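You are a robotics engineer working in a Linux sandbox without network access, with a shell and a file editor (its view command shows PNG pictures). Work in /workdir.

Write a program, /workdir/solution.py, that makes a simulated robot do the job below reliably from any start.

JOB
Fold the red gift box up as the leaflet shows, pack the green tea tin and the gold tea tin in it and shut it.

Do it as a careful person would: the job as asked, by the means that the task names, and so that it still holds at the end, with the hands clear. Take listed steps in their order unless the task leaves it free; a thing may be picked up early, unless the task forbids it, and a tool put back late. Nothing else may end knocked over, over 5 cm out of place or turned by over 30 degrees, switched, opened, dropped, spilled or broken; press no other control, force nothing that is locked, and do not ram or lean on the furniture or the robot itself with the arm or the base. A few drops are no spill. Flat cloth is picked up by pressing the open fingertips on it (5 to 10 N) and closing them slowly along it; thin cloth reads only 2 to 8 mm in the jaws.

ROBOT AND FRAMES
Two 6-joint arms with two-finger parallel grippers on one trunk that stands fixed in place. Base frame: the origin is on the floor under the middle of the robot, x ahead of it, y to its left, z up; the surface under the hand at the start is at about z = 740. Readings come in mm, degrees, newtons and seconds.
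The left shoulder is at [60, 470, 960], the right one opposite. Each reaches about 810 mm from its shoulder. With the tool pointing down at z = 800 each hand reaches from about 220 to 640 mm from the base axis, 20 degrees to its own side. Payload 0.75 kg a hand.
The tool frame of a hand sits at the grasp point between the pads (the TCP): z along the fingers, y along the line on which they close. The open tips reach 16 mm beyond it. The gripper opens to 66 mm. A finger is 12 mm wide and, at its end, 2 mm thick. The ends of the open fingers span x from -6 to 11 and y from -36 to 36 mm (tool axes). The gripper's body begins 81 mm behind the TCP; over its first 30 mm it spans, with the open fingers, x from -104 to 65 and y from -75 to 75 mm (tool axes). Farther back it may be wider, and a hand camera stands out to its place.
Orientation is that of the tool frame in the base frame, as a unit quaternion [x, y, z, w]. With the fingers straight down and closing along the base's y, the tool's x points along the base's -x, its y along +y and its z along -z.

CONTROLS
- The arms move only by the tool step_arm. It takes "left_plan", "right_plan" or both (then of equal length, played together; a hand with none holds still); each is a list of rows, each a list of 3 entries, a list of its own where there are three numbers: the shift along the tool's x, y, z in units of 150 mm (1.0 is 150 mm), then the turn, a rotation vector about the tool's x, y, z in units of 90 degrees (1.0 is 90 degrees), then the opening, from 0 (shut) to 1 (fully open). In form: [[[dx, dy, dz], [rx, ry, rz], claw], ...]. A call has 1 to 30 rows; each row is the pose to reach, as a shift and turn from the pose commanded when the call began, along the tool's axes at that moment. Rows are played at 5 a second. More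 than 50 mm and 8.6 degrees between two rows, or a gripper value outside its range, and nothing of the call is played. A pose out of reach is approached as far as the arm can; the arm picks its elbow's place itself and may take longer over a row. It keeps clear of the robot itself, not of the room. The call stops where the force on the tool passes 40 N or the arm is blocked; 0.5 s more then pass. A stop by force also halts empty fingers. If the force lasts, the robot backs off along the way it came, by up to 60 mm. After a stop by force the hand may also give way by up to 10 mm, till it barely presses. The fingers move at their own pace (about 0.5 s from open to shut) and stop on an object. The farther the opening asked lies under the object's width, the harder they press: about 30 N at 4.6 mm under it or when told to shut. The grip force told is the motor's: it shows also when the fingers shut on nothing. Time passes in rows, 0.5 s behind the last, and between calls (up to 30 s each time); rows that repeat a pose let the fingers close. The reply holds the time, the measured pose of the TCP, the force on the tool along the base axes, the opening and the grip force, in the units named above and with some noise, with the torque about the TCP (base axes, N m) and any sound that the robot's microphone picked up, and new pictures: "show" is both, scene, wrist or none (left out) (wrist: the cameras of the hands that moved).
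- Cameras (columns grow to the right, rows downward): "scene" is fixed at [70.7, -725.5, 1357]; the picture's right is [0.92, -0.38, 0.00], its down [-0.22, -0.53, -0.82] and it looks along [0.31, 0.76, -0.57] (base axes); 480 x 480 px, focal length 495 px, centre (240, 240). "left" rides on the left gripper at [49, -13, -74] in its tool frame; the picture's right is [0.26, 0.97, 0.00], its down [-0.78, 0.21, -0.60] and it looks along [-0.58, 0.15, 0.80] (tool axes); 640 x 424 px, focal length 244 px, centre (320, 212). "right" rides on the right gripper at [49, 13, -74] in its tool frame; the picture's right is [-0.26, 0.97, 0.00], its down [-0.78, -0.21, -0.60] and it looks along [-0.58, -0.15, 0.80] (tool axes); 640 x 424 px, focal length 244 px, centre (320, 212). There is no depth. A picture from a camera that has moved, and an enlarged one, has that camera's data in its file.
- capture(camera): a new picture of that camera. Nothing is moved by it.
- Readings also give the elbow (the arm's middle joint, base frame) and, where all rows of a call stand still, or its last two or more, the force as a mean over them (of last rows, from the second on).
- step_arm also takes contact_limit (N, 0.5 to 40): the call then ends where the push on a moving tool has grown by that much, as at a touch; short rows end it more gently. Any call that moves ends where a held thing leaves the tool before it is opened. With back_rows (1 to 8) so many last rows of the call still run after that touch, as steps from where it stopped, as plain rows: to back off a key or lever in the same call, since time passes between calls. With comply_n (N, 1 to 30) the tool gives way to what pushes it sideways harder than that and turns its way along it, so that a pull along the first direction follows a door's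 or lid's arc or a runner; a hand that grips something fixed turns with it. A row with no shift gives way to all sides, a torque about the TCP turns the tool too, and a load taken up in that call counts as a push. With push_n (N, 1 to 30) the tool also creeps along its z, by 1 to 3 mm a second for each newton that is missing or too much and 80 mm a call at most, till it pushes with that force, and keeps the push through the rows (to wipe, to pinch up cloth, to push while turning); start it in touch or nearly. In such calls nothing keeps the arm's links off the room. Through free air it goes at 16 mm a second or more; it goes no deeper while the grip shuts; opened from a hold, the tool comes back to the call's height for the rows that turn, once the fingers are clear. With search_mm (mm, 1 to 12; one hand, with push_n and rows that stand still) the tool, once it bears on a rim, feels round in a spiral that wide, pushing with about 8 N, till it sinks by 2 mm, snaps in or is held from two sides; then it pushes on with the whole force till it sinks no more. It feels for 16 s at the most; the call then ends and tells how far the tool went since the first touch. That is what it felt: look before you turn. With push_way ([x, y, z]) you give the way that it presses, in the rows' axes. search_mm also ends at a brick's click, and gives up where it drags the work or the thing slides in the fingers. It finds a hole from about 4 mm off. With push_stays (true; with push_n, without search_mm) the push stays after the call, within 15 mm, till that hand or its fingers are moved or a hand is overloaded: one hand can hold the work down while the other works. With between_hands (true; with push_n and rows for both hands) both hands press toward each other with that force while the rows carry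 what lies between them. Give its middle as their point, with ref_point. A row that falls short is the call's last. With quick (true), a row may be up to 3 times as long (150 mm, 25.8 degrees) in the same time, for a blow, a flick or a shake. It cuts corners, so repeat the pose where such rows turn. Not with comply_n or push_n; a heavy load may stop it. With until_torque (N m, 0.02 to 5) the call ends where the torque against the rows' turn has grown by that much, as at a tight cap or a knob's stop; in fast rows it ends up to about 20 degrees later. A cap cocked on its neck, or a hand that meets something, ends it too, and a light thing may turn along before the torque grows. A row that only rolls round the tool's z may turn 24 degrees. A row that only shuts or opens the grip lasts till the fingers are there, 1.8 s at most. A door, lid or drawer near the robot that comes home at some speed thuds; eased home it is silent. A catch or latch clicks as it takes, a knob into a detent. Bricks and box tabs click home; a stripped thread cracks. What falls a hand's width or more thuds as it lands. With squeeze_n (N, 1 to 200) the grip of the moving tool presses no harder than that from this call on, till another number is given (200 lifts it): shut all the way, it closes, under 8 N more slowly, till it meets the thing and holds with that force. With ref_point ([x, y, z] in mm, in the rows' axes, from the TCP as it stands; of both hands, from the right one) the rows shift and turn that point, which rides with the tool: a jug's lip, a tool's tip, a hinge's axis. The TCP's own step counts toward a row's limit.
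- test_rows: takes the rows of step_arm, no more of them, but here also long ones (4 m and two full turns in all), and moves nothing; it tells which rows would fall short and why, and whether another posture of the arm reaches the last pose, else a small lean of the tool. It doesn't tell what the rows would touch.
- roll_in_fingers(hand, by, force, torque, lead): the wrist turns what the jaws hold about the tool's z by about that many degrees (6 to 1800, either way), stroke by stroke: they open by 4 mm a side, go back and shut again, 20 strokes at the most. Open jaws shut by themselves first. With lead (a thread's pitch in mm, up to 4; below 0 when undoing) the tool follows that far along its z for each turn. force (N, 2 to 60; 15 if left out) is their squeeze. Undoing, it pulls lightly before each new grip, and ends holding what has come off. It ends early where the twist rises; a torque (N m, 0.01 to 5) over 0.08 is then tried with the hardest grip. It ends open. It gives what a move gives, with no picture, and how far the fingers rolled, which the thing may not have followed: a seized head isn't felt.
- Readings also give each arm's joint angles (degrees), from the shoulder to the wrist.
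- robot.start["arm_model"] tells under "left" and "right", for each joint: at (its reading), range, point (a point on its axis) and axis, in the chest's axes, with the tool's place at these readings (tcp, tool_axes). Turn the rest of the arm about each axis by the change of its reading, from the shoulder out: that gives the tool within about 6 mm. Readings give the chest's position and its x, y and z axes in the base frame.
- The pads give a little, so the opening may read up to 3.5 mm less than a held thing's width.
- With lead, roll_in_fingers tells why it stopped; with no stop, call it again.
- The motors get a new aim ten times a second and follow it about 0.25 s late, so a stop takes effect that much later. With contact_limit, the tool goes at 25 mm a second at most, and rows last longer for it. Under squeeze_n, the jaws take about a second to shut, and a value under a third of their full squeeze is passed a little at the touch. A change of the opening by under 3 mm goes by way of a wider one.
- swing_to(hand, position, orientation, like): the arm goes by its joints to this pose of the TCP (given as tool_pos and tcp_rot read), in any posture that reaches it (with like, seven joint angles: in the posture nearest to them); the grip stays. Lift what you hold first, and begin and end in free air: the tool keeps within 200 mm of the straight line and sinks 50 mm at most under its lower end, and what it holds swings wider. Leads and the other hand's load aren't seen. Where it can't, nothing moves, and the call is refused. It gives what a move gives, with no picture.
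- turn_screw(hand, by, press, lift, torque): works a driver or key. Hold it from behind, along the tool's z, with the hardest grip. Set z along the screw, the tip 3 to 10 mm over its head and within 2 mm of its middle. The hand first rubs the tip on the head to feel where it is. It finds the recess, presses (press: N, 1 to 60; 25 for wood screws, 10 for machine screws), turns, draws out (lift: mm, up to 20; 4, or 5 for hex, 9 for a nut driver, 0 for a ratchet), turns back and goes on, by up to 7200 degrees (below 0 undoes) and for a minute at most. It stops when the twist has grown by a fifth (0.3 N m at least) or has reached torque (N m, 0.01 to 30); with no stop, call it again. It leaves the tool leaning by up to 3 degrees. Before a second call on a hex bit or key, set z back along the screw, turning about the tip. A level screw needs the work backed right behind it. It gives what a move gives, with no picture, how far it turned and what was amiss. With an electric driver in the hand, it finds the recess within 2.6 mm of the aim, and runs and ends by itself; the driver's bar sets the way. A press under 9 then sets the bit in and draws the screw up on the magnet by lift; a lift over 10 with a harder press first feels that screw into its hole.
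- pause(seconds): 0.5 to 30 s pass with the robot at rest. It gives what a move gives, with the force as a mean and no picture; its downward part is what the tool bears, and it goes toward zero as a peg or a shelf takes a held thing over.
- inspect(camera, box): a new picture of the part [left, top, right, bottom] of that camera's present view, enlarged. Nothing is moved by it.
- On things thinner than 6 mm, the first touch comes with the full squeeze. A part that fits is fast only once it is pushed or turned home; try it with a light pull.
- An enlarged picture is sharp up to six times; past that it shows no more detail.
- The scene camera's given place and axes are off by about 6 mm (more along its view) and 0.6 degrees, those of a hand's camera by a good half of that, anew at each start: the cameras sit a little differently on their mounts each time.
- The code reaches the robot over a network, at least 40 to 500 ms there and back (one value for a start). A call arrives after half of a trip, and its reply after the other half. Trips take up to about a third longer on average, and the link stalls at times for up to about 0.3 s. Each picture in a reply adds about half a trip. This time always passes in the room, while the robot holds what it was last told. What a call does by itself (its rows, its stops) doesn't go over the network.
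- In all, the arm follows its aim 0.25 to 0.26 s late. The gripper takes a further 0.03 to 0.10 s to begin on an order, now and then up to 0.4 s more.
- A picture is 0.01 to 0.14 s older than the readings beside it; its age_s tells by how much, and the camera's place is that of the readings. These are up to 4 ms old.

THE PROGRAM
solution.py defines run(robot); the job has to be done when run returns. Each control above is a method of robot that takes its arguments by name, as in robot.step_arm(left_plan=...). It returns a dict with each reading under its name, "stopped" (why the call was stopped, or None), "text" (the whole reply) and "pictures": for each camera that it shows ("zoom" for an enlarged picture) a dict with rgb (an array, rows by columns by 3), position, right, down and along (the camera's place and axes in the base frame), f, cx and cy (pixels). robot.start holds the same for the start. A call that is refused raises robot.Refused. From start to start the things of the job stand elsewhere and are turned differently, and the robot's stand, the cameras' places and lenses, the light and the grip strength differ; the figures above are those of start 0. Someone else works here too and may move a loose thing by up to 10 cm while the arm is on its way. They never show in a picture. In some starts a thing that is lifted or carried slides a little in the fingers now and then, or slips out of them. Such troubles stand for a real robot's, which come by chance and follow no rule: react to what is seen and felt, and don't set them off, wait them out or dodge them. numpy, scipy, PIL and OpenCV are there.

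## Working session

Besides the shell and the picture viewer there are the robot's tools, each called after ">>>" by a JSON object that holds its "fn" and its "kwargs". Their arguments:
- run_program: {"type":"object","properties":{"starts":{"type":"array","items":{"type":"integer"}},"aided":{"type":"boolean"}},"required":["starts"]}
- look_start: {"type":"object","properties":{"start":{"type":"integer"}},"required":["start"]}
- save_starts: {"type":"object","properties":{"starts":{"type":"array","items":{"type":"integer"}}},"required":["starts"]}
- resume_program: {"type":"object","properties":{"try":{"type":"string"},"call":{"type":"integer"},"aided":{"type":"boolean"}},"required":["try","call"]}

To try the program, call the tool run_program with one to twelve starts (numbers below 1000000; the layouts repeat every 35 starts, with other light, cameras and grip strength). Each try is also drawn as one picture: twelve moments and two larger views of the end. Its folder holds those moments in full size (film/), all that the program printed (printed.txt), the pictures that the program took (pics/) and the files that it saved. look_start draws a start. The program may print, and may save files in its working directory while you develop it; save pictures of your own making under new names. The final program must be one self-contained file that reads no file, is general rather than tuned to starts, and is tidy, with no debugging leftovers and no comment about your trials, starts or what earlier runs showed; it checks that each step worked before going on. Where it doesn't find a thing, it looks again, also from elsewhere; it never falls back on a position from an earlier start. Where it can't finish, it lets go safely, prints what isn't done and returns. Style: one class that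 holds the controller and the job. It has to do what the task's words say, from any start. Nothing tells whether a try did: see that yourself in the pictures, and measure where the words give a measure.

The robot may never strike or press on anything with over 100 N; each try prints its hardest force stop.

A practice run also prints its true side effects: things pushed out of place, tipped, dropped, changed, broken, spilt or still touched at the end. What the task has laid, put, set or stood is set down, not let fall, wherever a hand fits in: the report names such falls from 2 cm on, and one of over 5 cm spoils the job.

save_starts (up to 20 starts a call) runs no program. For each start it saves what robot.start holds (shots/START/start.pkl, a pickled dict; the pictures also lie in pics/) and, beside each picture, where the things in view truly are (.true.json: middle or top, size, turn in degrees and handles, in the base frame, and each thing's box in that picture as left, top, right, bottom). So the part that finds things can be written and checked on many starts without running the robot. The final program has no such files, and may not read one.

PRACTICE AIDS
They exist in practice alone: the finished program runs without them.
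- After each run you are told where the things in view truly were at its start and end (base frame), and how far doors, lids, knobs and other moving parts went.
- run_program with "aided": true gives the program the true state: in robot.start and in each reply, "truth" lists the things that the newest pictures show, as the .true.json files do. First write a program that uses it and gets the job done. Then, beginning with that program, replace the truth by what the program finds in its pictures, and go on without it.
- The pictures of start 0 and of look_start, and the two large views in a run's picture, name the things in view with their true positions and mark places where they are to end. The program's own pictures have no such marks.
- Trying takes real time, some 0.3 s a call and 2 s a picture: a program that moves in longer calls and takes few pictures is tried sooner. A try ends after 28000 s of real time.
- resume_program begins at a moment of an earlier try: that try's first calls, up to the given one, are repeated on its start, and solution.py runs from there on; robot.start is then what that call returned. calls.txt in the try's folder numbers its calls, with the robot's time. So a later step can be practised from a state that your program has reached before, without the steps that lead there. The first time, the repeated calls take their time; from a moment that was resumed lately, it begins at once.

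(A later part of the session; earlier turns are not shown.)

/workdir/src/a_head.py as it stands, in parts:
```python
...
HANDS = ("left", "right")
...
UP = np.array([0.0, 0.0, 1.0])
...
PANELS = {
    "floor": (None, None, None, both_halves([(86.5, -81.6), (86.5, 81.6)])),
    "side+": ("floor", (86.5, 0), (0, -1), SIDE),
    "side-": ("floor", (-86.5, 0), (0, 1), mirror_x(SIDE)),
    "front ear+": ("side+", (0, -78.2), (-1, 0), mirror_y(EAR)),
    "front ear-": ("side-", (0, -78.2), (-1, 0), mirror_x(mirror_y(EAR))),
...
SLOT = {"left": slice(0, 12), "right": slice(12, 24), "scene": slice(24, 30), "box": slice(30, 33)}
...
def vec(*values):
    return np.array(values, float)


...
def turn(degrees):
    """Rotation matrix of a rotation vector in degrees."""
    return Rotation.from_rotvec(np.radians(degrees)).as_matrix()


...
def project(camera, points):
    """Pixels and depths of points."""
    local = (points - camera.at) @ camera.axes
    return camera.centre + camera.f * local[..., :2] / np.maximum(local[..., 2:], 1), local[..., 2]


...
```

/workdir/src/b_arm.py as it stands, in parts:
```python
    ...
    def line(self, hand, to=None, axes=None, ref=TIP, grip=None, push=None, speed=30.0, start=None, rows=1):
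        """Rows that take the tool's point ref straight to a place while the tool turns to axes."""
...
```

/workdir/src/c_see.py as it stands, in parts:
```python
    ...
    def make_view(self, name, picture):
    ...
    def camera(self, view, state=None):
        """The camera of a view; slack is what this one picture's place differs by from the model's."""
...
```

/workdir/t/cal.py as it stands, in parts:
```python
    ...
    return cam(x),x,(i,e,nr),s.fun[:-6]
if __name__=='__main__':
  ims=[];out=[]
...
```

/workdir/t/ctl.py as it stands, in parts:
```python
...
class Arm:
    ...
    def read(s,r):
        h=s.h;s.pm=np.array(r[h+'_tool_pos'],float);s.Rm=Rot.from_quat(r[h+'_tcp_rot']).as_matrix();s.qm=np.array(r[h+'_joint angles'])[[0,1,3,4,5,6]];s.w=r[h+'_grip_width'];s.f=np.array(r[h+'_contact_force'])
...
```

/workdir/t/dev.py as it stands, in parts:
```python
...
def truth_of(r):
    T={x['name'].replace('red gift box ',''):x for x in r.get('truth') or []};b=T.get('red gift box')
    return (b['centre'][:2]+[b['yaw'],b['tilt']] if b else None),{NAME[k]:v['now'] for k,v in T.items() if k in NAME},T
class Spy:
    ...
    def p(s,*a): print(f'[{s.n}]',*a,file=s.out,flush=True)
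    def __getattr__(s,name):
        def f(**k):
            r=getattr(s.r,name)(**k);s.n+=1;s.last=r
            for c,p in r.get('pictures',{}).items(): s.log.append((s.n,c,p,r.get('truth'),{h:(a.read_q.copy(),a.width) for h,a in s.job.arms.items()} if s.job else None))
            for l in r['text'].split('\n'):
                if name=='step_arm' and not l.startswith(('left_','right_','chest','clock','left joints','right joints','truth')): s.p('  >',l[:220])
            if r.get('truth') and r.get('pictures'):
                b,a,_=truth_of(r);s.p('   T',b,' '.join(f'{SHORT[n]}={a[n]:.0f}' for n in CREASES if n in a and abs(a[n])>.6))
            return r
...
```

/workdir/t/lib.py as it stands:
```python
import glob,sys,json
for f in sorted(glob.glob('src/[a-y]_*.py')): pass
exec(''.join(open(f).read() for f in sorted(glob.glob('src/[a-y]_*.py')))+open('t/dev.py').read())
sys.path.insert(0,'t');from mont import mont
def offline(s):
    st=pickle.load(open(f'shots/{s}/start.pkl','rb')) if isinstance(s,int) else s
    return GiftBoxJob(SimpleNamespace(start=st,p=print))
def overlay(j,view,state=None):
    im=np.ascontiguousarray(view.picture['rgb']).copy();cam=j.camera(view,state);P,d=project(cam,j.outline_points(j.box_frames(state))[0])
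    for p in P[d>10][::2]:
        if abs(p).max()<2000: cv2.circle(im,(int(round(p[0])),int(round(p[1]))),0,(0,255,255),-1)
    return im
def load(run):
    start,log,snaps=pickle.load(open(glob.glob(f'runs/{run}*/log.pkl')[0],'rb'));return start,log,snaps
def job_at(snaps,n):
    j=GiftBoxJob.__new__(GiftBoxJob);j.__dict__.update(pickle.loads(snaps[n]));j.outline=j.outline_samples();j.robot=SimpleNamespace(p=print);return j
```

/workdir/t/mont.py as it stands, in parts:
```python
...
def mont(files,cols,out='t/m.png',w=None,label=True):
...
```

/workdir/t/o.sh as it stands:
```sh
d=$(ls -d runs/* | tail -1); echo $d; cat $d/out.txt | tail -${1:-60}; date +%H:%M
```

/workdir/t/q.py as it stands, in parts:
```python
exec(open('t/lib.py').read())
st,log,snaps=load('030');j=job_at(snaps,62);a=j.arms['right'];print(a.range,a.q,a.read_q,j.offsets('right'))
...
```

>>> {"fn": "resume_program", "kwargs": {"try": "050_start4", "call": 171, "aided": true}}

```text
start 4: the program ran to its end; ended at 485 s after 25 calls; force stops 0; side effects: none; picture: runs/051_start4/film.png
truly, at the start (base frame, mm): red gift box middle [423.0, 35.0, 741.0], turned 180.0 degrees; green tea tin middle [471.0, 379.0, 750.0], turned 92.0 degrees; red gift box inside top [423.0, 33.0, 743.0], turned 180.0 degrees; gold tea tin middle [509.0, -359.0, 750.0], turned -59.0 degrees; red gift box right back ear middle [310.0, -73.0, 741.0], turned to 0.0 degrees (shut 90.0, open 0.0); red gift box wall top middle [423.0, 173.0, 741.0], turned to -0.0 degrees (shut 90.0, open 0.0); red gift box inner wall middle [424.0, 202.0, 741.0], turned to -0.0 degrees (shut 90.0, open 0.0); red gift box right lid wing middle [320.0, -180.0, 741.0], turned to 0.0 degrees (shut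 90.0, open 0.0); red gift box front wall middle [423.0, 143.0, 741.0], turned to -0.0 degrees (shut 90.0, open 0.0); red gift box right front ear middle [310.0, 142.0, 741.0], turned to -0.0 degrees (shut 90.0, open 0.0); red gift box back wall middle [423.0, -74.0, 741.0], turned to -0.0 degrees (shut 90.0, open 0.0); red gift box lid middle [423.0, -177.0, 741.0], turned to 0.0 degrees (shut 90.0, open 0.0); red gift box right side middle [310.0, 35.0, 741.0], turned to -0.0 degrees (shut 90.0, open 0.0); red gift box left front ear middle [536.0, 142.0, 741.0], turned to -0.0 degrees (shut 90.0, open 0.0); red gift box lid flap middle [422.0, -275.0, 741.0], turned to 0.0 degrees (shut 90.0, open 0.0); red gift box left lid wing middle [525.0, -180.0, 741.0], turned to 0.0 degrees (shut 90.0, open 0.0)
truly, at the end (base frame, mm): red gift box middle [395.0, 142.0, 741.0], turned -179.0 degrees; green tea tin middle [471.0, 379.0, 750.0], turned 92.0 degrees; gold tea tin middle [509.0, -359.0, 750.0], turned -59.0 degrees; red gift box wall top middle [394.0, 220.0, 795.0], turned to 82.8 degrees (shut 90.0, open 0.0); red gift box front wall middle [394.0, 224.0, 768.0], turned to 89.5 degrees (shut 90.0, open 0.0); red gift box inner wall middle [394.0, 216.0, 769.0], turned to 96.3 degrees (shut 90.0, open 0.0); red gift box lid flap middle [394.0, 212.0, 766.0], turned to 85.1 degrees (shut 90.0, open 0.0); red gift box back wall middle [396.0, 59.0, 768.0], turned to 87.8 degrees (shut 90.0, open 0.0); red gift box lid middle [395.0, 135.0, 791.0], turned to 94.7 degrees (shut 90.0, open 0.0); red gift box left side middle [481.0, 142.0, 768.0], turned to 91.2 degrees (shut 90.0, open 0.0); red gift box right side middle [309.0, 141.0, 768.0], turned to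 91.3 degrees (shut 90.0, open 0.0); gift box leaflet middle [779.0, 54.0, 873.0], turned -86.0 degrees
truly, parts that move: red gift box right back ear turns from 90 (shut) to 0 (open) degrees: 0 at the start, 0 to 93.9 on the way, 89.5 at the end; red gift box wall top turns from 90 (shut) to 0 (open) degrees: -0 at the start, -0 to 82.9 on the way, 82.8 at the end; red gift box inner wall turns from 90 (shut) to 0 (open) degrees: -0 at the start, -0 to 96.4 on the way, 96.3 at the end; red gift box right lid wing turns from 90 (shut) to 0 (open) degrees: 0 at the start, 0 to 99.5 on the way, 99 at the end; red gift box front wall turns from 90 (shut) to 0 (open) degrees: -0 at the start, -0 to 89.5 on the way, 89.5 at the end; red gift box right front ear turns from 90 (shut) to 0 (open) degrees: -0 at the start, -0 to -0 on the way, -0 at the end; red gift box back wall turns from 90 (shut) to 0 (open) degrees: -0 at the start, -0.1 to 90.5 on the way, 87.8 at the end; red gift box lid turns from 90 (shut) to 0 (open) degrees: 0 at the start, -0.1 to 94.7 on the way, 94.7 at the end
```

```bash
cd /workdir && sh t/o.sh 60
```

```text
runs/051_start4
[172] f tip [  1.  -71.2 111.8] miss [ 1.  -0.2 -0.3] other [ 0.1 -2.1 -0.8] F [ 1.9 -0.7  3.5] w 0.0
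[173]    T [394.0, 138.0, -180.0, 0] s+=91 s-=91 be+=94 be-=91 front=90 top=83 inner=96 back=90 lid=63 w+=99 w-=99 flap=64
[175]    T [394.0, 138.0, -180.0, 0] s+=91 s-=91 be+=94 be-=91 front=90 top=83 inner=96 back=90 lid=63 w+=99 w-=99 flap=64
[175] SNAP 
[176] f tip [  1.3 -67.5 108. ] miss [ 1.3 -0.2 -0.3] other [-1.8  1.  -1.7] F [ 6.7 -5.3  3.8] w 0.0
[177]    T [394.0, 138.0, -180.0, 0] s+=91 s-=91 be+=94 be-=91 front=90 top=83 inner=96 back=90 lid=63 w+=99 w-=99 flap=79
[178] f tip [  1.2 -64.5  98.7] miss [1.2 0.9 0.8] other [-1.9  1.  -1.9] F [ 5.3 -5.4  5.9] w 0.0
[179]    T [394.0, 138.0, -180.0, 0] s+=91 s-=91 be+=94 be-=91 front=90 top=83 inner=96 back=90 lid=65 w+=99 w-=99 flap=95
[180] f tip [  1.6 -64.7  87.6] miss [1.5 1.2 0.6] other [-2.1  1.  -1.9] F [ 4.6 -4.   4.7] w 0.0
[181]    T [394.0, 138.0, -179.0, 0] s+=91 s-=91 be+=94 be-=91 front=90 top=83 inner=96 back=90 lid=70 w+=99 w-=99 flap=102
[182] f tip [  1.9 -66.4  79.9] miss [1.9 1.1 0.6] other [-2.2  0.9 -1.9] F [ 0.8 -2.3  5.4] w 0.0
[183]    T [394.0, 138.0, -179.0, 0] s+=91 s-=91 be+=94 be-=91 front=90 top=83 inner=96 back=90 lid=73 w+=99 w-=99 flap=102
[184] f tip [  1.7 -67.6  71.1] miss [ 1.7  1.  -0.3] other [-2.2  1.1 -1.8] F [ 0.2 -3.1  4.2] w 0.0
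[185]    T [394.0, 139.0, -179.0, 0] s+=91 s-=91 be+=94 be-=91 front=90 top=83 inner=96 back=90 lid=76 w+=99 w-=99 flap=102
[186] f tip [  1.7 -68.6  63.2] miss [ 1.7  1.4 -0.4] other [-2.3  1.  -1.8] F [ 0.5 -2.4  4.3] w 0.0
[187]    T [394.0, 139.0, -179.0, 0] s+=91 s-=91 be+=94 be-=91 front=90 top=83 inner=96 back=90 lid=79 w+=99 w-=99 flap=102
[187] SNAP 
[188] f tip [ -1.  -90.3 109.2] miss [-1.   0.9 -0.2] other [-2.   0.6 -1.9] F [ 1.7  0.7 -7.2] w 0.0
[189]    T [395.0, 142.0, -179.0, 0] s+=91 s-=91 be+=92 be-=91 front=90 top=83 inner=96 back=86 lid=80 w+=99 w-=99 flap=93
[190] f tip [  0.7 -47.5  53.2] miss [ 0.6 -0.3 -2.2] other [-2.  -0.2 -2. ] F [-0.5  1.4  9.2] w 0.0
[191]    T [395.0, 142.0, -179.0, 0] s+=91 s-=91 be+=90 be-=90 front=90 top=83 inner=96 back=88 lid=95 w+=99 w-=99 flap=85
[194]    T [395.0, 142.0, -179.0, 0] s+=91 s-=91 be+=90 be-=90 front=90 top=83 inner=96 back=88 lid=95 w+=99 w-=99 flap=85
[196]    T [395.0, 142.0, -179.0, 0] s+=91 s-=91 be+=90 be-=90 front=90 top=83 inner=96 back=88 lid=95 w+=99 w-=99 flap=85
[196] SNAP end
20:17
```

View /workdir/runs/051_start4/film.png

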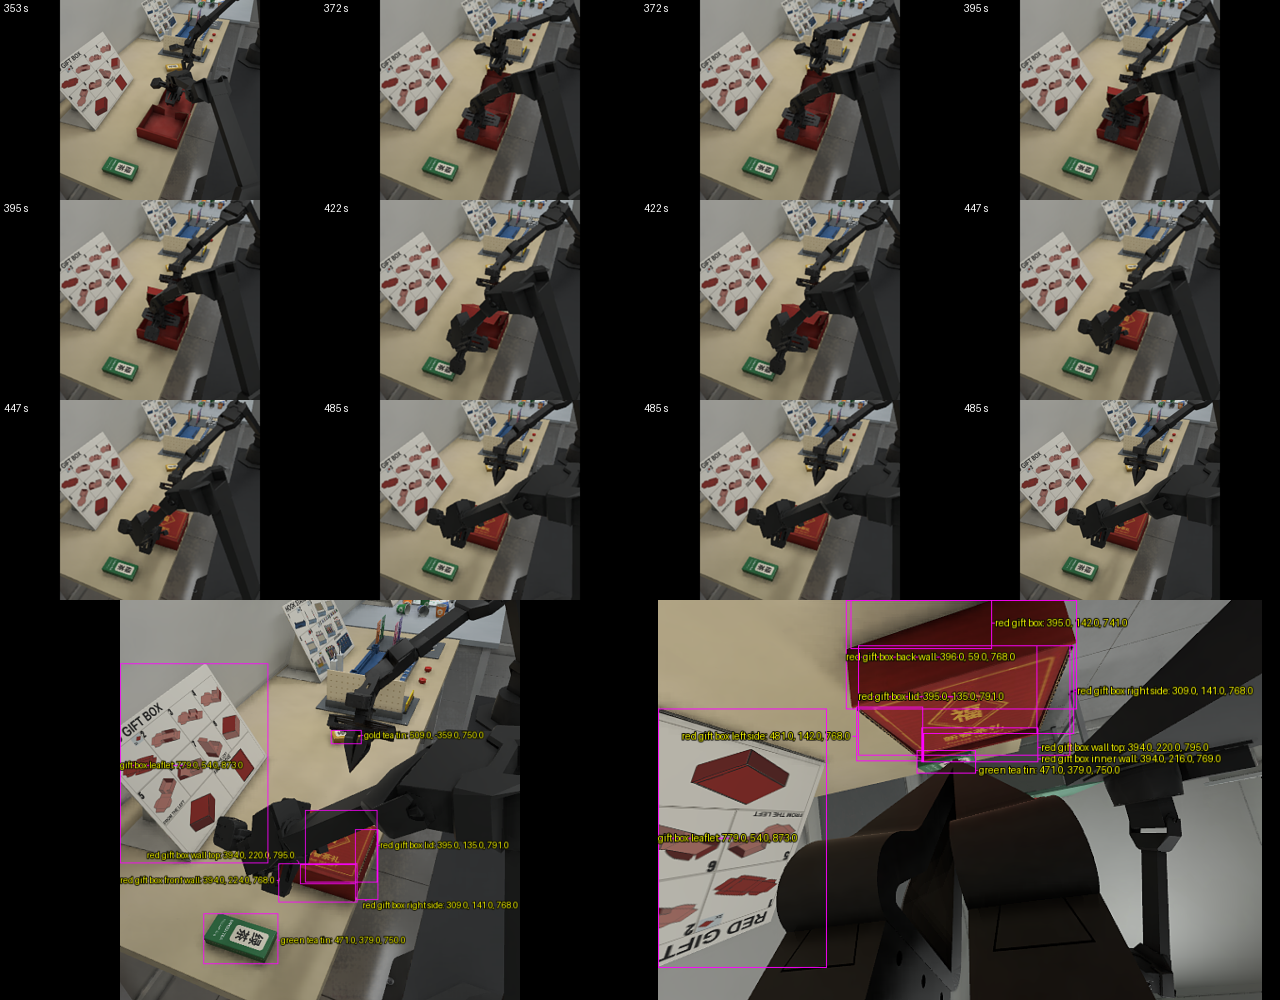

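```bash
cd /workdir
python3 - <<'E'
import pickle
T=pickle.load(open('t/truth0.pkl','rb'))
print(type(T), list(T[0].keys()) if isinstance(T[0],dict) else T[0])
E
```

```text
<class 'dict'> ['red gift box', 'green tea tin', 'red gift box inside', 'gold tea tin', 'red gift box right front ear', 'red gift box wall top', 'red gift box inner wall', 'red gift box front wall', 'red gift box lid', 'red gift box lid flap', 'red gift box right side', 'red gift box left lid wing', 'red gift box right lid wing', 'red gift box back wall', 'red gift box left back ear', 'red gift box left front ear']
```

```bash
cd /workdir && cat t/plot.py; cat t/hand.py; python3 - <<'E'
import pickle
T=pickle.load(open('t/truth0.pkl','rb'))
print(T[0]['green tea tin']);print(T[0]['red gift box'])
for s,t in T.items():
    f=lambda n:(t[n]['centre'][:2]+[t[n]['yaw']]) if n in t else None
    print(s,f('red gift box'),f('green tea tin'),f('gold tea tin'),f('gift box leaflet'),[k for k in t if 'red gift' not in k and 'tin' not in k and 'leaflet' not in k])
E
```

```text
import numpy as np,cv2
def plot(panels,cols,out='t/m.png',W=400,Hh=260):
    ims=[]
    for title,series in panels:
        im=np.full((Hh,W,3),255,'u1')
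        X=np.concatenate([np.asarray(s[0],float) for s in series]);Y=np.concatenate([np.asarray(s[1],float) for s in series])
        x0,x1,y0,y1=X.min(),X.max()+1e-9,Y.min(),Y.max()+1e-9
        f=lambda x,y:(int(35+(x-x0)/(x1-x0)*(W-45)),int(Hh-20-(y-y0)/(y1-y0)*(Hh-40)))
        for k in range(5):
            y=y0+(y1-y0)*k/4;x=x0+(x1-x0)*k/4
            cv2.line(im,f(x0,y),f(x1,y),(225,)*3);cv2.putText(im,'%.3g'%y,(0,f(x0,y)[1]),0,.35,(0,0,0));cv2.putText(im,'%.3g'%x,(f(x,y0)[0]-12,Hh-5),0,.35,(0,0,0))
        cs=[(0,0,220),(0,150,0),(220,0,0),(0,160,200),(160,0,160),(0,0,0),(120,120,120)]
        for k,s in enumerate(series):
            pts=[f(x,y) for x,y in zip(s[0],s[1])]
            for p in pts: cv2.circle(im,p,2,cs[k%7],-1)
            if len(s)>2: cv2.polylines(im,[np.array(pts)],False,cs[k%7])
        cv2.putText(im,title,(40,12),0,.45,(0,0,0));ims.append(im)
    while len(ims)%cols: ims.append(np.full_like(ims[0],255))
    cv2.imwrite(out,np.vstack([np.hstack(ims[i:i+cols]) for i in range(0,len(ims),cols)]))
def hand_points(width,flip):
    P=[]
    for s in(1,-1):
        for z,x0,x1,y0,y1 in[(17,-1.3,8.5,0,2),(7,-5,11.5,0,6),(-5,-10,15,0,11.5),(-18,-15,19,0,17),(-30,-20,22,0,22),(-42,-24,26,1,24),(-55,-28,30,2,26),(-68,-22,22,4,26)]:
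            P+=[(x,s*(width/2+y),z,0 if z>-20 else 1) for x in np.linspace(x0,x1,4) for y in(y0,y1)]
    for (x0,x1,y0,y1,z0,z1,k) in[(-38,27,-78,78,-105,-80,2),(45,64,-13*flip-8,-13*flip+8,-98,-75,3),(-62,-38,-15,15,-135,-118,4),(-40,40,-35,35,-200,-105,5)]:
        P+=[(x,y,z,k) for x in np.linspace(x0,x1,int((x1-x0)/12)+2) for y in np.linspace(y0,y1,int((y1-y0)/10)+2) for z in np.linspace(z0,z1,3)]
    ring=[(-99,-96),(-106,-99),(-112,-103),(-121,-125),(-78,-144),(-62,-110),(-80,-103)]
    P+=[(x,y,z,4) for x,z in ring for y in np.linspace(-30,30,7)]
    return np.array(P,float)
PART=['tip','finger','rail','cam','stalk','wrist']
def clearance(j,h,at,ax,grip):
    H=hand_points(66*grip,SIDE_OF[h]);P=at+H[:,:3]@ax.T;out={}
    far=H[:,3]>0
    k=np.argmin(np.where(far,P[:,2],1e9));out['table',PART[int(H[k,3])]]=P[k,2]-TABLE
    for n,(A,t) in j.box_frames().items():
        L=(P-t)@A;c=np.array(PANELS[n][3]);lo,hi=c.min(0),c.max(0)
        d=np.linalg.norm(np.c_[np.maximum(np.maximum(lo-L[:,:2],L[:,:2]-hi),0),np.maximum(abs(L[:,2])-1.4,0)],axis=1)
        for part in range(1,6):
            m=H[:,3]==part;out[n,PART[part]]=d[m].min()
    return out,P
{'name': 'green tea tin', 'centre': [336.0, 382.0, 750.0], 'size': [56.0, 120.0, 20.0], 'yaw': -30.0, 'tilt': 0, 'foot_top_z': [740.0, 760.0], 'box': [390, 0, 474, 47]}
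{'name': 'red gift box', 'centre': [465.0, 137.0, 741.0], 'size': [173.0, 163.0, 3.0], 'yaw': 146.0, 'tilt': 0, 'foot_top_z': [740.0, 743.0], 'box': [59, 0, 268, 139]}
0 [465.0, 137.0, 146.0] [336.0, 382.0, -30.0] [461.0, -327.0, 148.0] None []
1 [364.0, 83.0, 171.0] [426.0, 444.0, -88.0] [410.0, -269.0, 138.0] None []
2 [389.0, 148.0, 142.0] [386.0, 447.0, 95.0] [395.0, -309.0, -71.0] None []
3 [358.0, 69.0, 152.0] [439.0, 320.0, -32.0] [420.0, -405.0, -52.0] None []
4 [423.0, 35.0, 180.0] [471.0, 379.0, 92.0] [509.0, -359.0, -59.0] None []
5 [419.0, -14.0, 171.0] [416.0, 340.0, -79.0] [440.0, -398.0, -87.0] None []
6 [443.0, 105.0, -168.0] [554.0, 363.0, -64.0] [410.0, -311.0, 96.0] None []
7 [382.0, 0.0, -5.0] [356.0, 403.0, 21.0] [442.0, -328.0, -161.0] None []
8 [477.0, -16.0, -161.0] [624.0, 340.0, -129.0] [399.0, -350.0, -166.0] None []
9 [441.0, 14.0, -6.0] [540.0, 417.0, -119.0] [394.0, -279.0, 65.0] None []
10 [387.0, -73.0, 154.0] [485.0, 331.0, -26.0] [523.0, -404.0, 131.0] None []
11 [375.0, 49.0, -149.0] [372.0, 327.0, 148.0] [425.0, -402.0, 140.0] None []
12 [450.0, 48.0, -175.0] [485.0, 372.0, -142.0] [613.0, -256.0, -20.0] None ['green ticket', 'front sign', 'orange ticket', 'pink ticket', 'dotted back panel', 'purple ticket']
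13 [455.0, 92.0, -167.0] [440.0, 383.0, 70.0] [649.0, -273.0, 160.0] None []
14 [382.0, 48.0, -168.0] [331.0, 370.0, -144.0] [450.0, -376.0, 7.0] None []
15 [380.0, 175.0, -179.0] [327.0, 466.0, -126.0] [426.0, -259.0, 144.0] None []
16 [498.0, 116.0, 179.0] [457.0, 379.0, 33.0] [465.0, -325.0, 124.0] None []
17 [421.0, 61.0, -176.0] [358.0, 330.0, 93.0] [437.0, -423.0, -29.0] None []
18 [392.0, 44.0, 156.0] [445.0, 325.0, 108.0] [561.0, -391.0, 103.0] None []
19 [472.0, 107.0, 163.0] [381.0, 365.0, 143.0] [414.0, -329.0, 49.0] None []
20 [405.0, 147.0, 160.0] [448.0, 414.0, 9.0] [564.0, -257.0, 115.0] None []
21 [412.0, 149.0, 141.0] [434.0, 421.0, 11.0] [395.0, -281.0, 150.0] None []
22 [401.0, 52.0, 143.0] [362.0, 380.0, 75.0] [417.0, -313.0, 83.0] None []
23 [396.0, 77.0, -168.0] [413.0, 347.0, -76.0] [490.0, -331.0, 53.0] None []
24 [512.0, 201.0, 178.0] [434.0, 468.0, 15.0] [358.0, -303.0, 85.0] None []
25 [444.0, 74.0, -180.0] [501.0, 387.0, 100.0] [618.0, -330.0, -164.0] None []
26 [425.0, 115.0, -165.0] [341.0, 361.0, -159.0] [578.0, -324.0, 162.0] None []
27 [472.0, -23.0, 14.0] [356.0, 381.0, 62.0] [441.0, -339.0, 176.0] None []
28 [441.0, 95.0, 163.0] [577.0, 379.0, 116.0] [551.0, -297.0, 106.0] None []
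29 [489.0, -18.0, 9.0] [520.0, 373.0, -108.0] [460.0, -363.0, -96.0] None []
30 [463.0, 29.0, -171.0] [425.0, 360.0, 16.0] [427.0, -331.0, -119.0] None []
31 [436.0, 92.0, 170.0] [436.0, 419.0, -25.0] [620.0, -249.0, -180.0] None []
32 [318.0, -75.0, 143.0] [326.0, 264.0, 48.0] [324.0, -498.0, 46.0] [613.0, 9.0, -88.0] []
33 [400.0, 60.0, 150.0] [591.0, 325.0, 68.0] [491.0, -334.0, -14.0] None []
34 [410.0, 104.0, 179.0] [371.0, 437.0, 113.0] [421.0, -312.0, 40.0] None []
```

```bash
cd /workdir && cat > t/lay.py <<'E'
exec(open('t/lib.py').read())
T=pickle.load(open('t/truth0.pkl','rb'))
def f(p): return (int(150-p[1]*.25),int(205-p[0]*.25))
def draw(im,pts,c,t=1): cv2.polylines(im,[np.array([f(p) for p in pts])],True,c,t)
def rect(x,y,yaw,a=28,b=60): return [turn(yaw*UP)[:2,:2]@vec(i*a,k*b)+[x,y] for i,k in((1,1),(1,-1),(-1,-1),(-1,1))]
def blank(im,x,y,yaw,c):
    for *_,o in PANELS.values(): draw(im,[turn(yaw*UP)[:2,:2]@vec(*p)+[x,y] for p in o],c)
if __name__=='__main__':
  ims=[]
  for s,t in T.items():
    im=np.full((170,300,3),255,'u1');b=t['red gift box']
    for x in(200,400,600): cv2.line(im,f((x,-600)),f((x,600)),(220,)*3)
    for y in(-400,-200,0,200,400): cv2.line(im,f((100,y)),f((800,y)),(220,)*3)
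    blank(im,*b['centre'][:2],b['yaw'],(200,0,0))
    for n,c in(('green tea tin',(0,150,0)),('gold tea tin',(200,150,0))): draw(im,rect(*t[n]['centre'][:2],t[n]['yaw']),c,2)
    cv2.putText(im,str(s),(3,15),0,.5,(0,0,0));ims.append(im)
  mont(ims,5,w=None)
E
python3 t/lay.py
```

```text
(no output)
```

View /workdir/t/m.png

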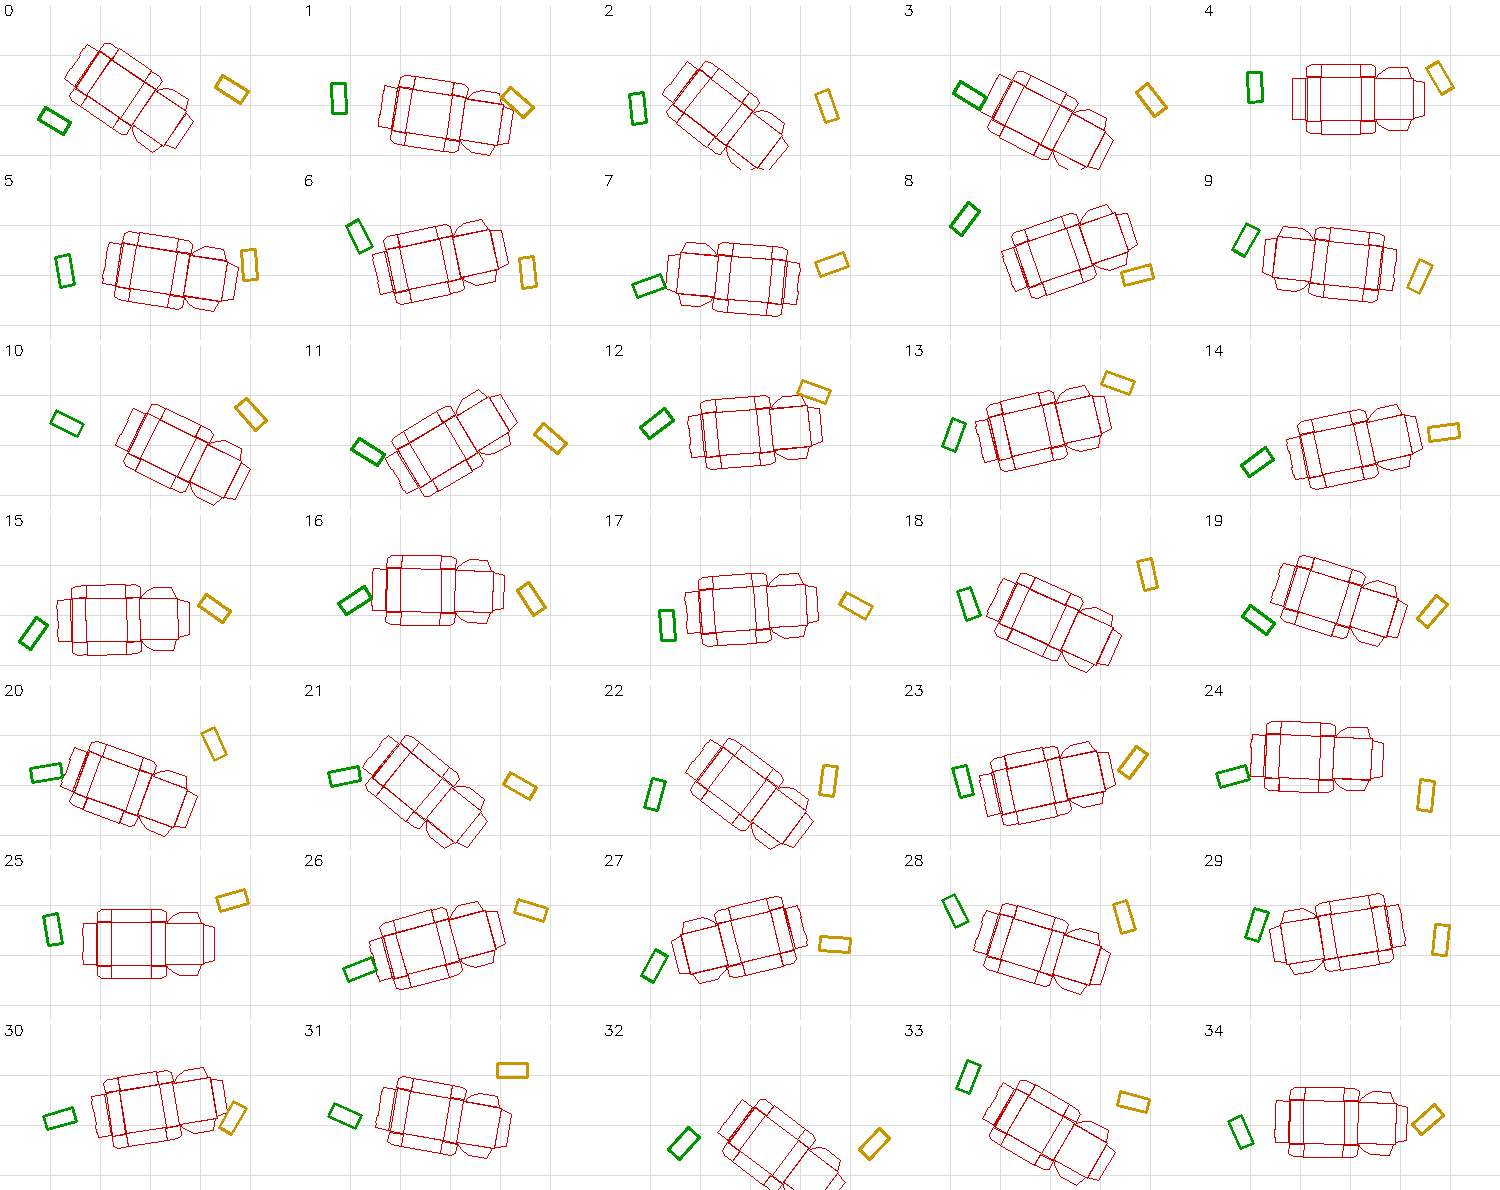

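```bash
cd /workdir && cat > t/a.py <<'E'
exec(open('t/lib.py').read())
T=pickle.load(open('t/truth0.pkl','rb'))
ims=[]
for s in(1,12,26,30):
    j=offline(s)
    for n,p in j.robot.start['pictures'].items():
        im=p['rgb'].copy();im=cv2.resize(im,None,fx=424/im.shape[0],fy=424/im.shape[0]);cv2.putText(im,f'{s}{n}',(3,22),0,.8,(0,255,255),2);ims.append(np.pad(im,((0,0),(0,640-im.shape[1]),(0,0))))
mont(ims,3,w=520)
E
python3 t/a.py
```

```text
(no output)
```

View /workdir/t/m.png

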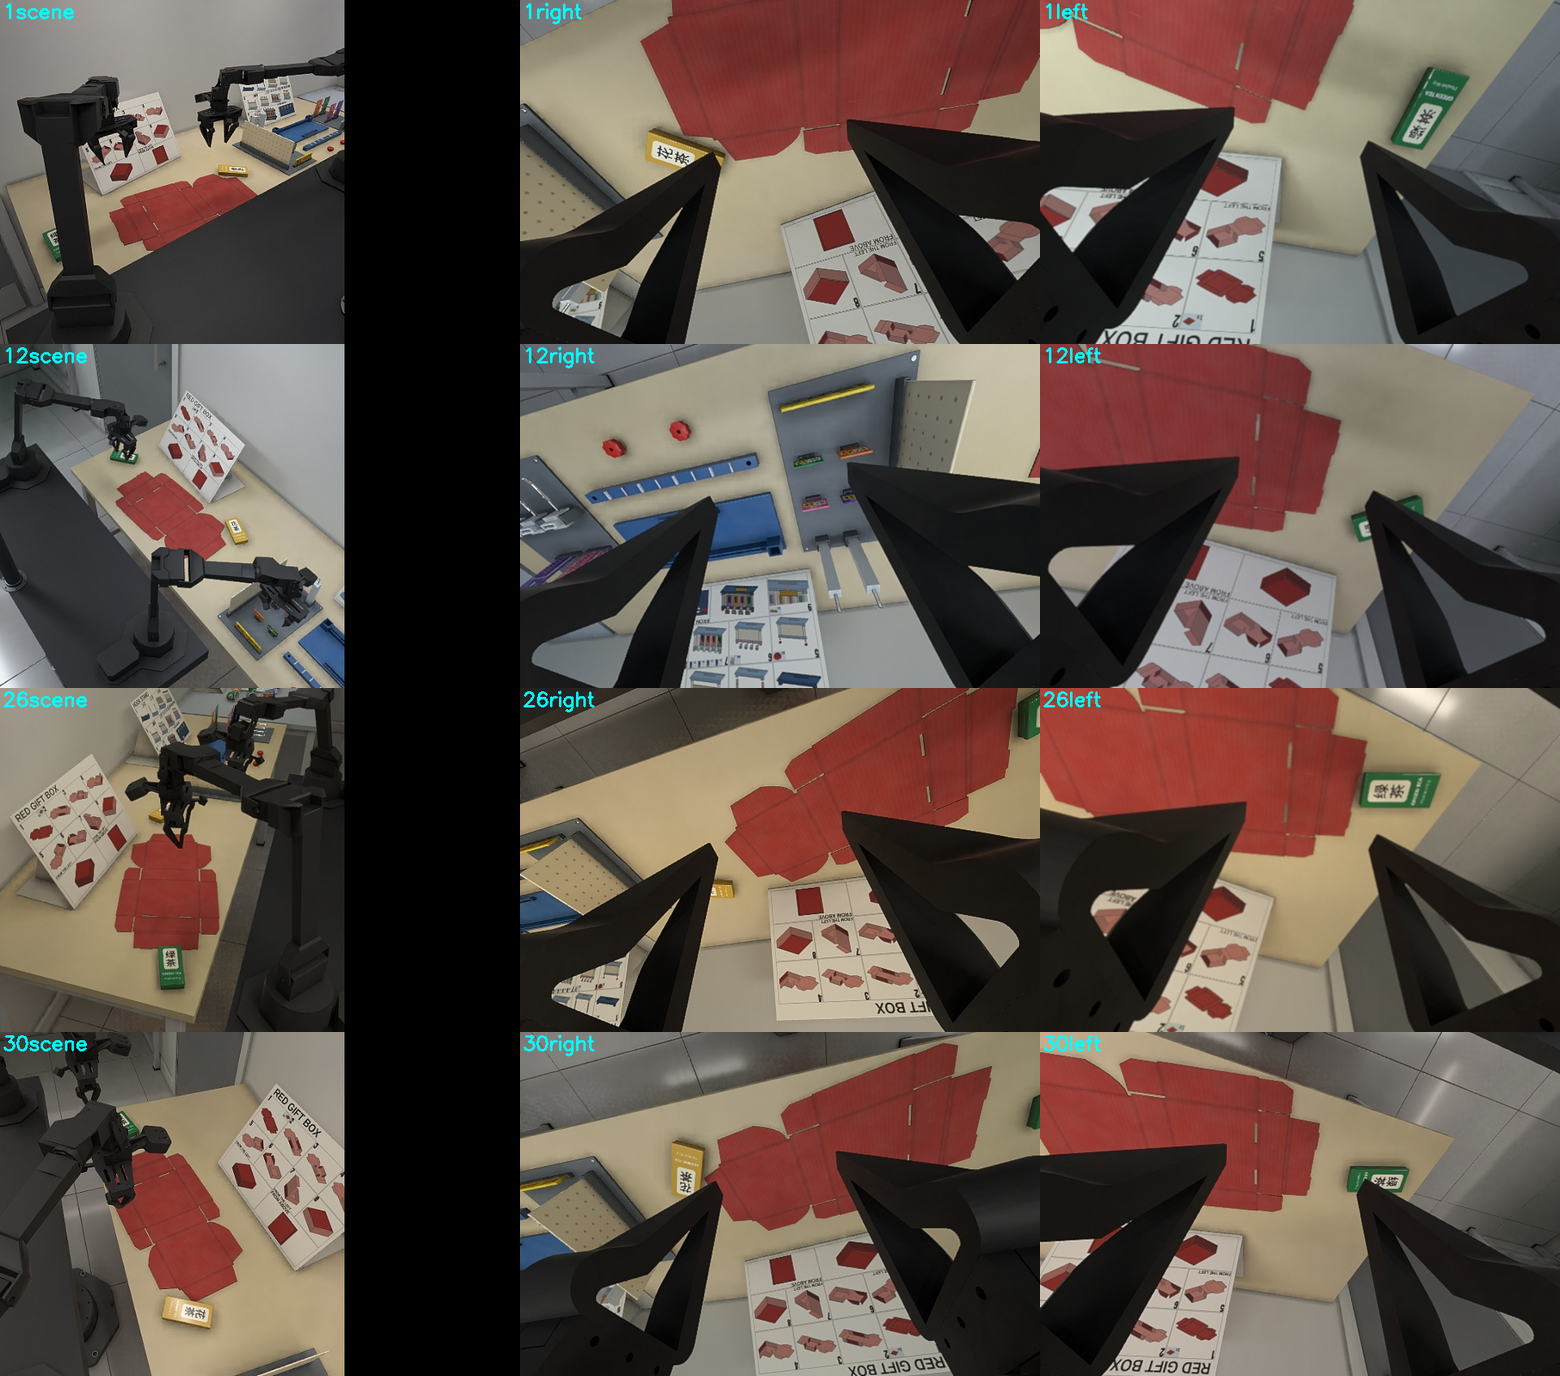

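```bash
cd /workdir && cat > t/a.py <<'E'
exec(open('t/lib.py').read())
T=pickle.load(open('t/truth0.pkl','rb'))
print({tuple(t['red gift box']['size']) for t in T.values()},{tuple(t[n]['size'])+tuple(t[n]['foot_top_z'])+(t[n]['tilt'],) for t in T.values() for n in('green tea tin','gold tea tin')})
ims=[]
for s,n in((1,'right'),(12,'scene'),(26,'left'),(30,'scene')):
    j=offline(s);t=T[s];b=t['red gift box'];j.state[SLOT['box']]=b['centre'][:2]+[b['yaw']]
    v=j.make_view(n,j.robot.start['pictures'][n]);im=overlay(j,v)
    for k in('green tea tin','gold tea tin'):
        P=np.array([turn(t[k]['yaw']*UP)@vec(a*28,c*60,10)+t[k]['centre'] for a,c in((1,1),(1,-1),(-1,-1),(-1,1))])
        cv2.polylines(im,[project(j.camera(v),P)[0].round().astype(int)],True,(255,0,255))
    ims.append(im)
mont(ims,2,w=700)
E
python3 t/a.py
```

```text
{(173.0, 163.0, 3.0)} {(56.0, 120.0, 20.0, 740.0, 760.0, 0)}
```

View /workdir/t/m.png

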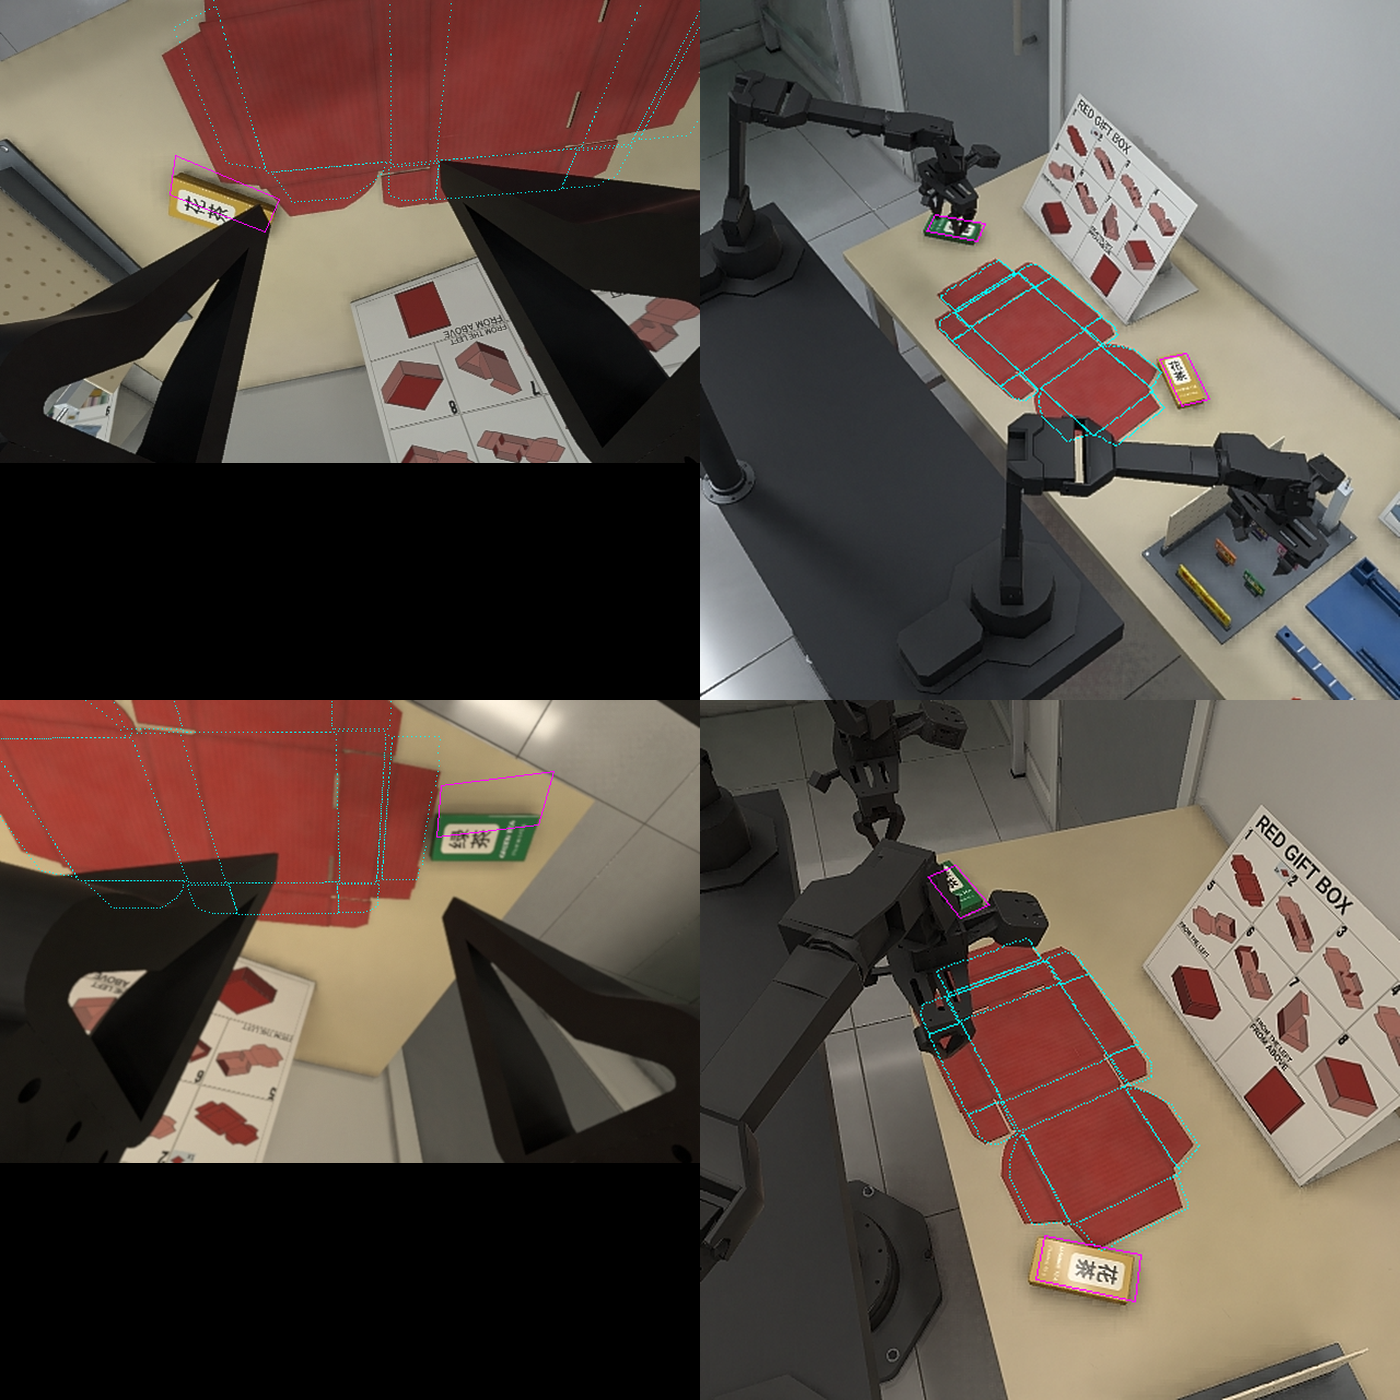

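```bash
cd /workdir && cat > t/a.py <<'E'
exec(open('t/lib.py').read())
T=pickle.load(open('t/truth0.pkl','rb'))
ims=[]
xs,ys=np.mgrid[800:120:-4,620:-620:-4]
for s in range(35):
    j=offline(s);v=j.make_view('scene',j.robot.start['pictures']['scene'])
    px,d=project(j.camera(v),np.stack([xs,ys,0*xs+740.],-1))
    im=cv2.remap(v.picture['rgb'],px[...,0].astype('f4'),px[...,1].astype('f4'),cv2.INTER_LINEAR)
    for x in(250,350,550,650): im[(800-x)//4,::3]=(0,255,255)
    for y in(-400,0,400): im[::3,(620-y)//4]=(0,255,255)
    cv2.putText(im,str(s),(3,15),0,.5,(255,0,255),2);ims.append(im)
mont(ims,5,w=None)
print(j.arms['left'].range)
E
python3 t/a.py
```

```text
[[-175.  175.]
 [-104.   70.]
 [   2.  178.]
 [-175.  175.]
 [-105.  126.]
 [-175.  175.]]
```

View /workdir/t/m.png

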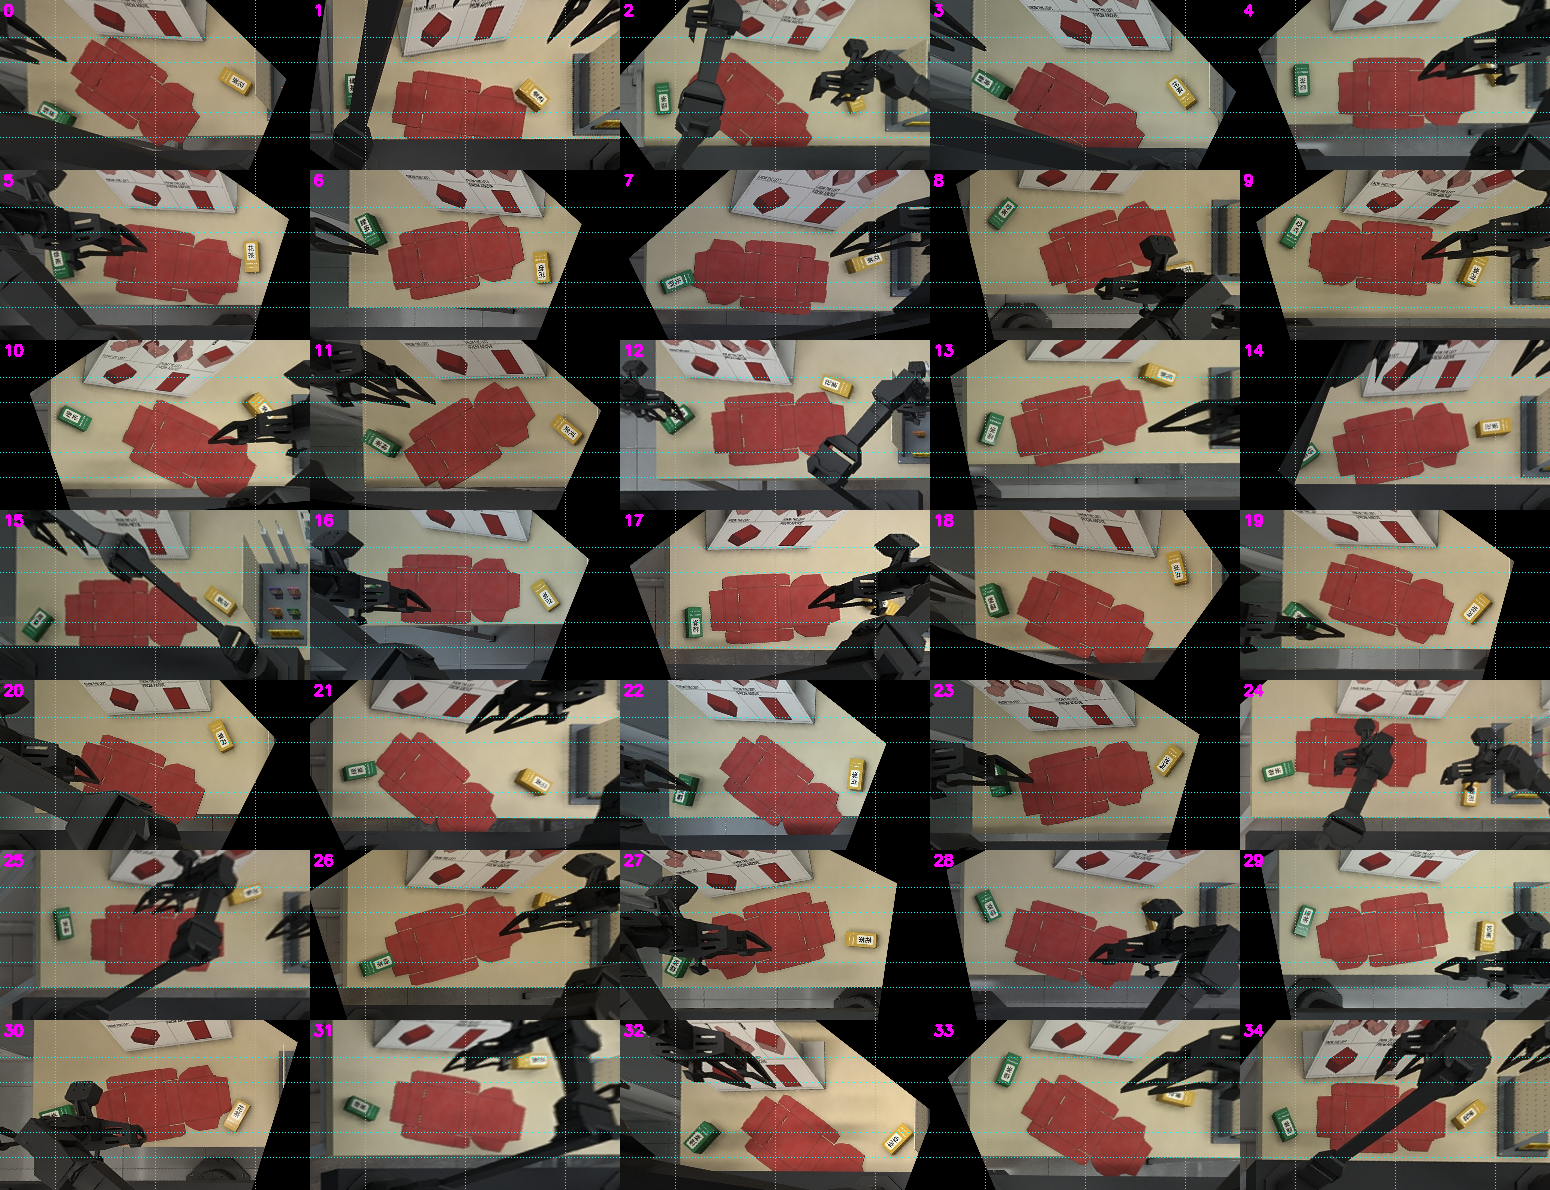

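```bash
cd /workdir && cat >> t/lib.py <<'E'
def true_state(j,truth):
    """box pose and angles from the truth list; pose refined by the panels' centres"""
    b,a,T=truth_of({'truth':truth});s=j.state.copy()
    for n,v in a.items(): s[SLOT[n]]=v
    if b: s[SLOT['box']]=b[:3]
    return s
def view_of(j,entry):
    n,c,p,truth,arms=entry
    for h in HANDS: j.arms[h].read_q,j.arms[h].width=arms[h]
    return j.make_view(c,p)
E
cat > t/a.py <<'E'
exec(open('t/lib.py').read())
ims=[]
for run,calls in(('038',None),('050',(149,154,162)),):
    st,log,snaps=load(run);j=job_at(snaps,max(snaps))
    for e in log:
        if calls and e[0] not in calls: continue
        v=view_of(j,e);j.state=true_state(j,e[3]);j.state[30:32]+=[1.5,-2];im=overlay(j,v);cv2.putText(im,f'{run} {e[0]}{e[1][0]}',(3,22),0,.8,(0,255,255),2);ims.append(im)
mont(ims[-6:],2,w=780)
E
python3 t/a.py
```

```text
(no output)
```

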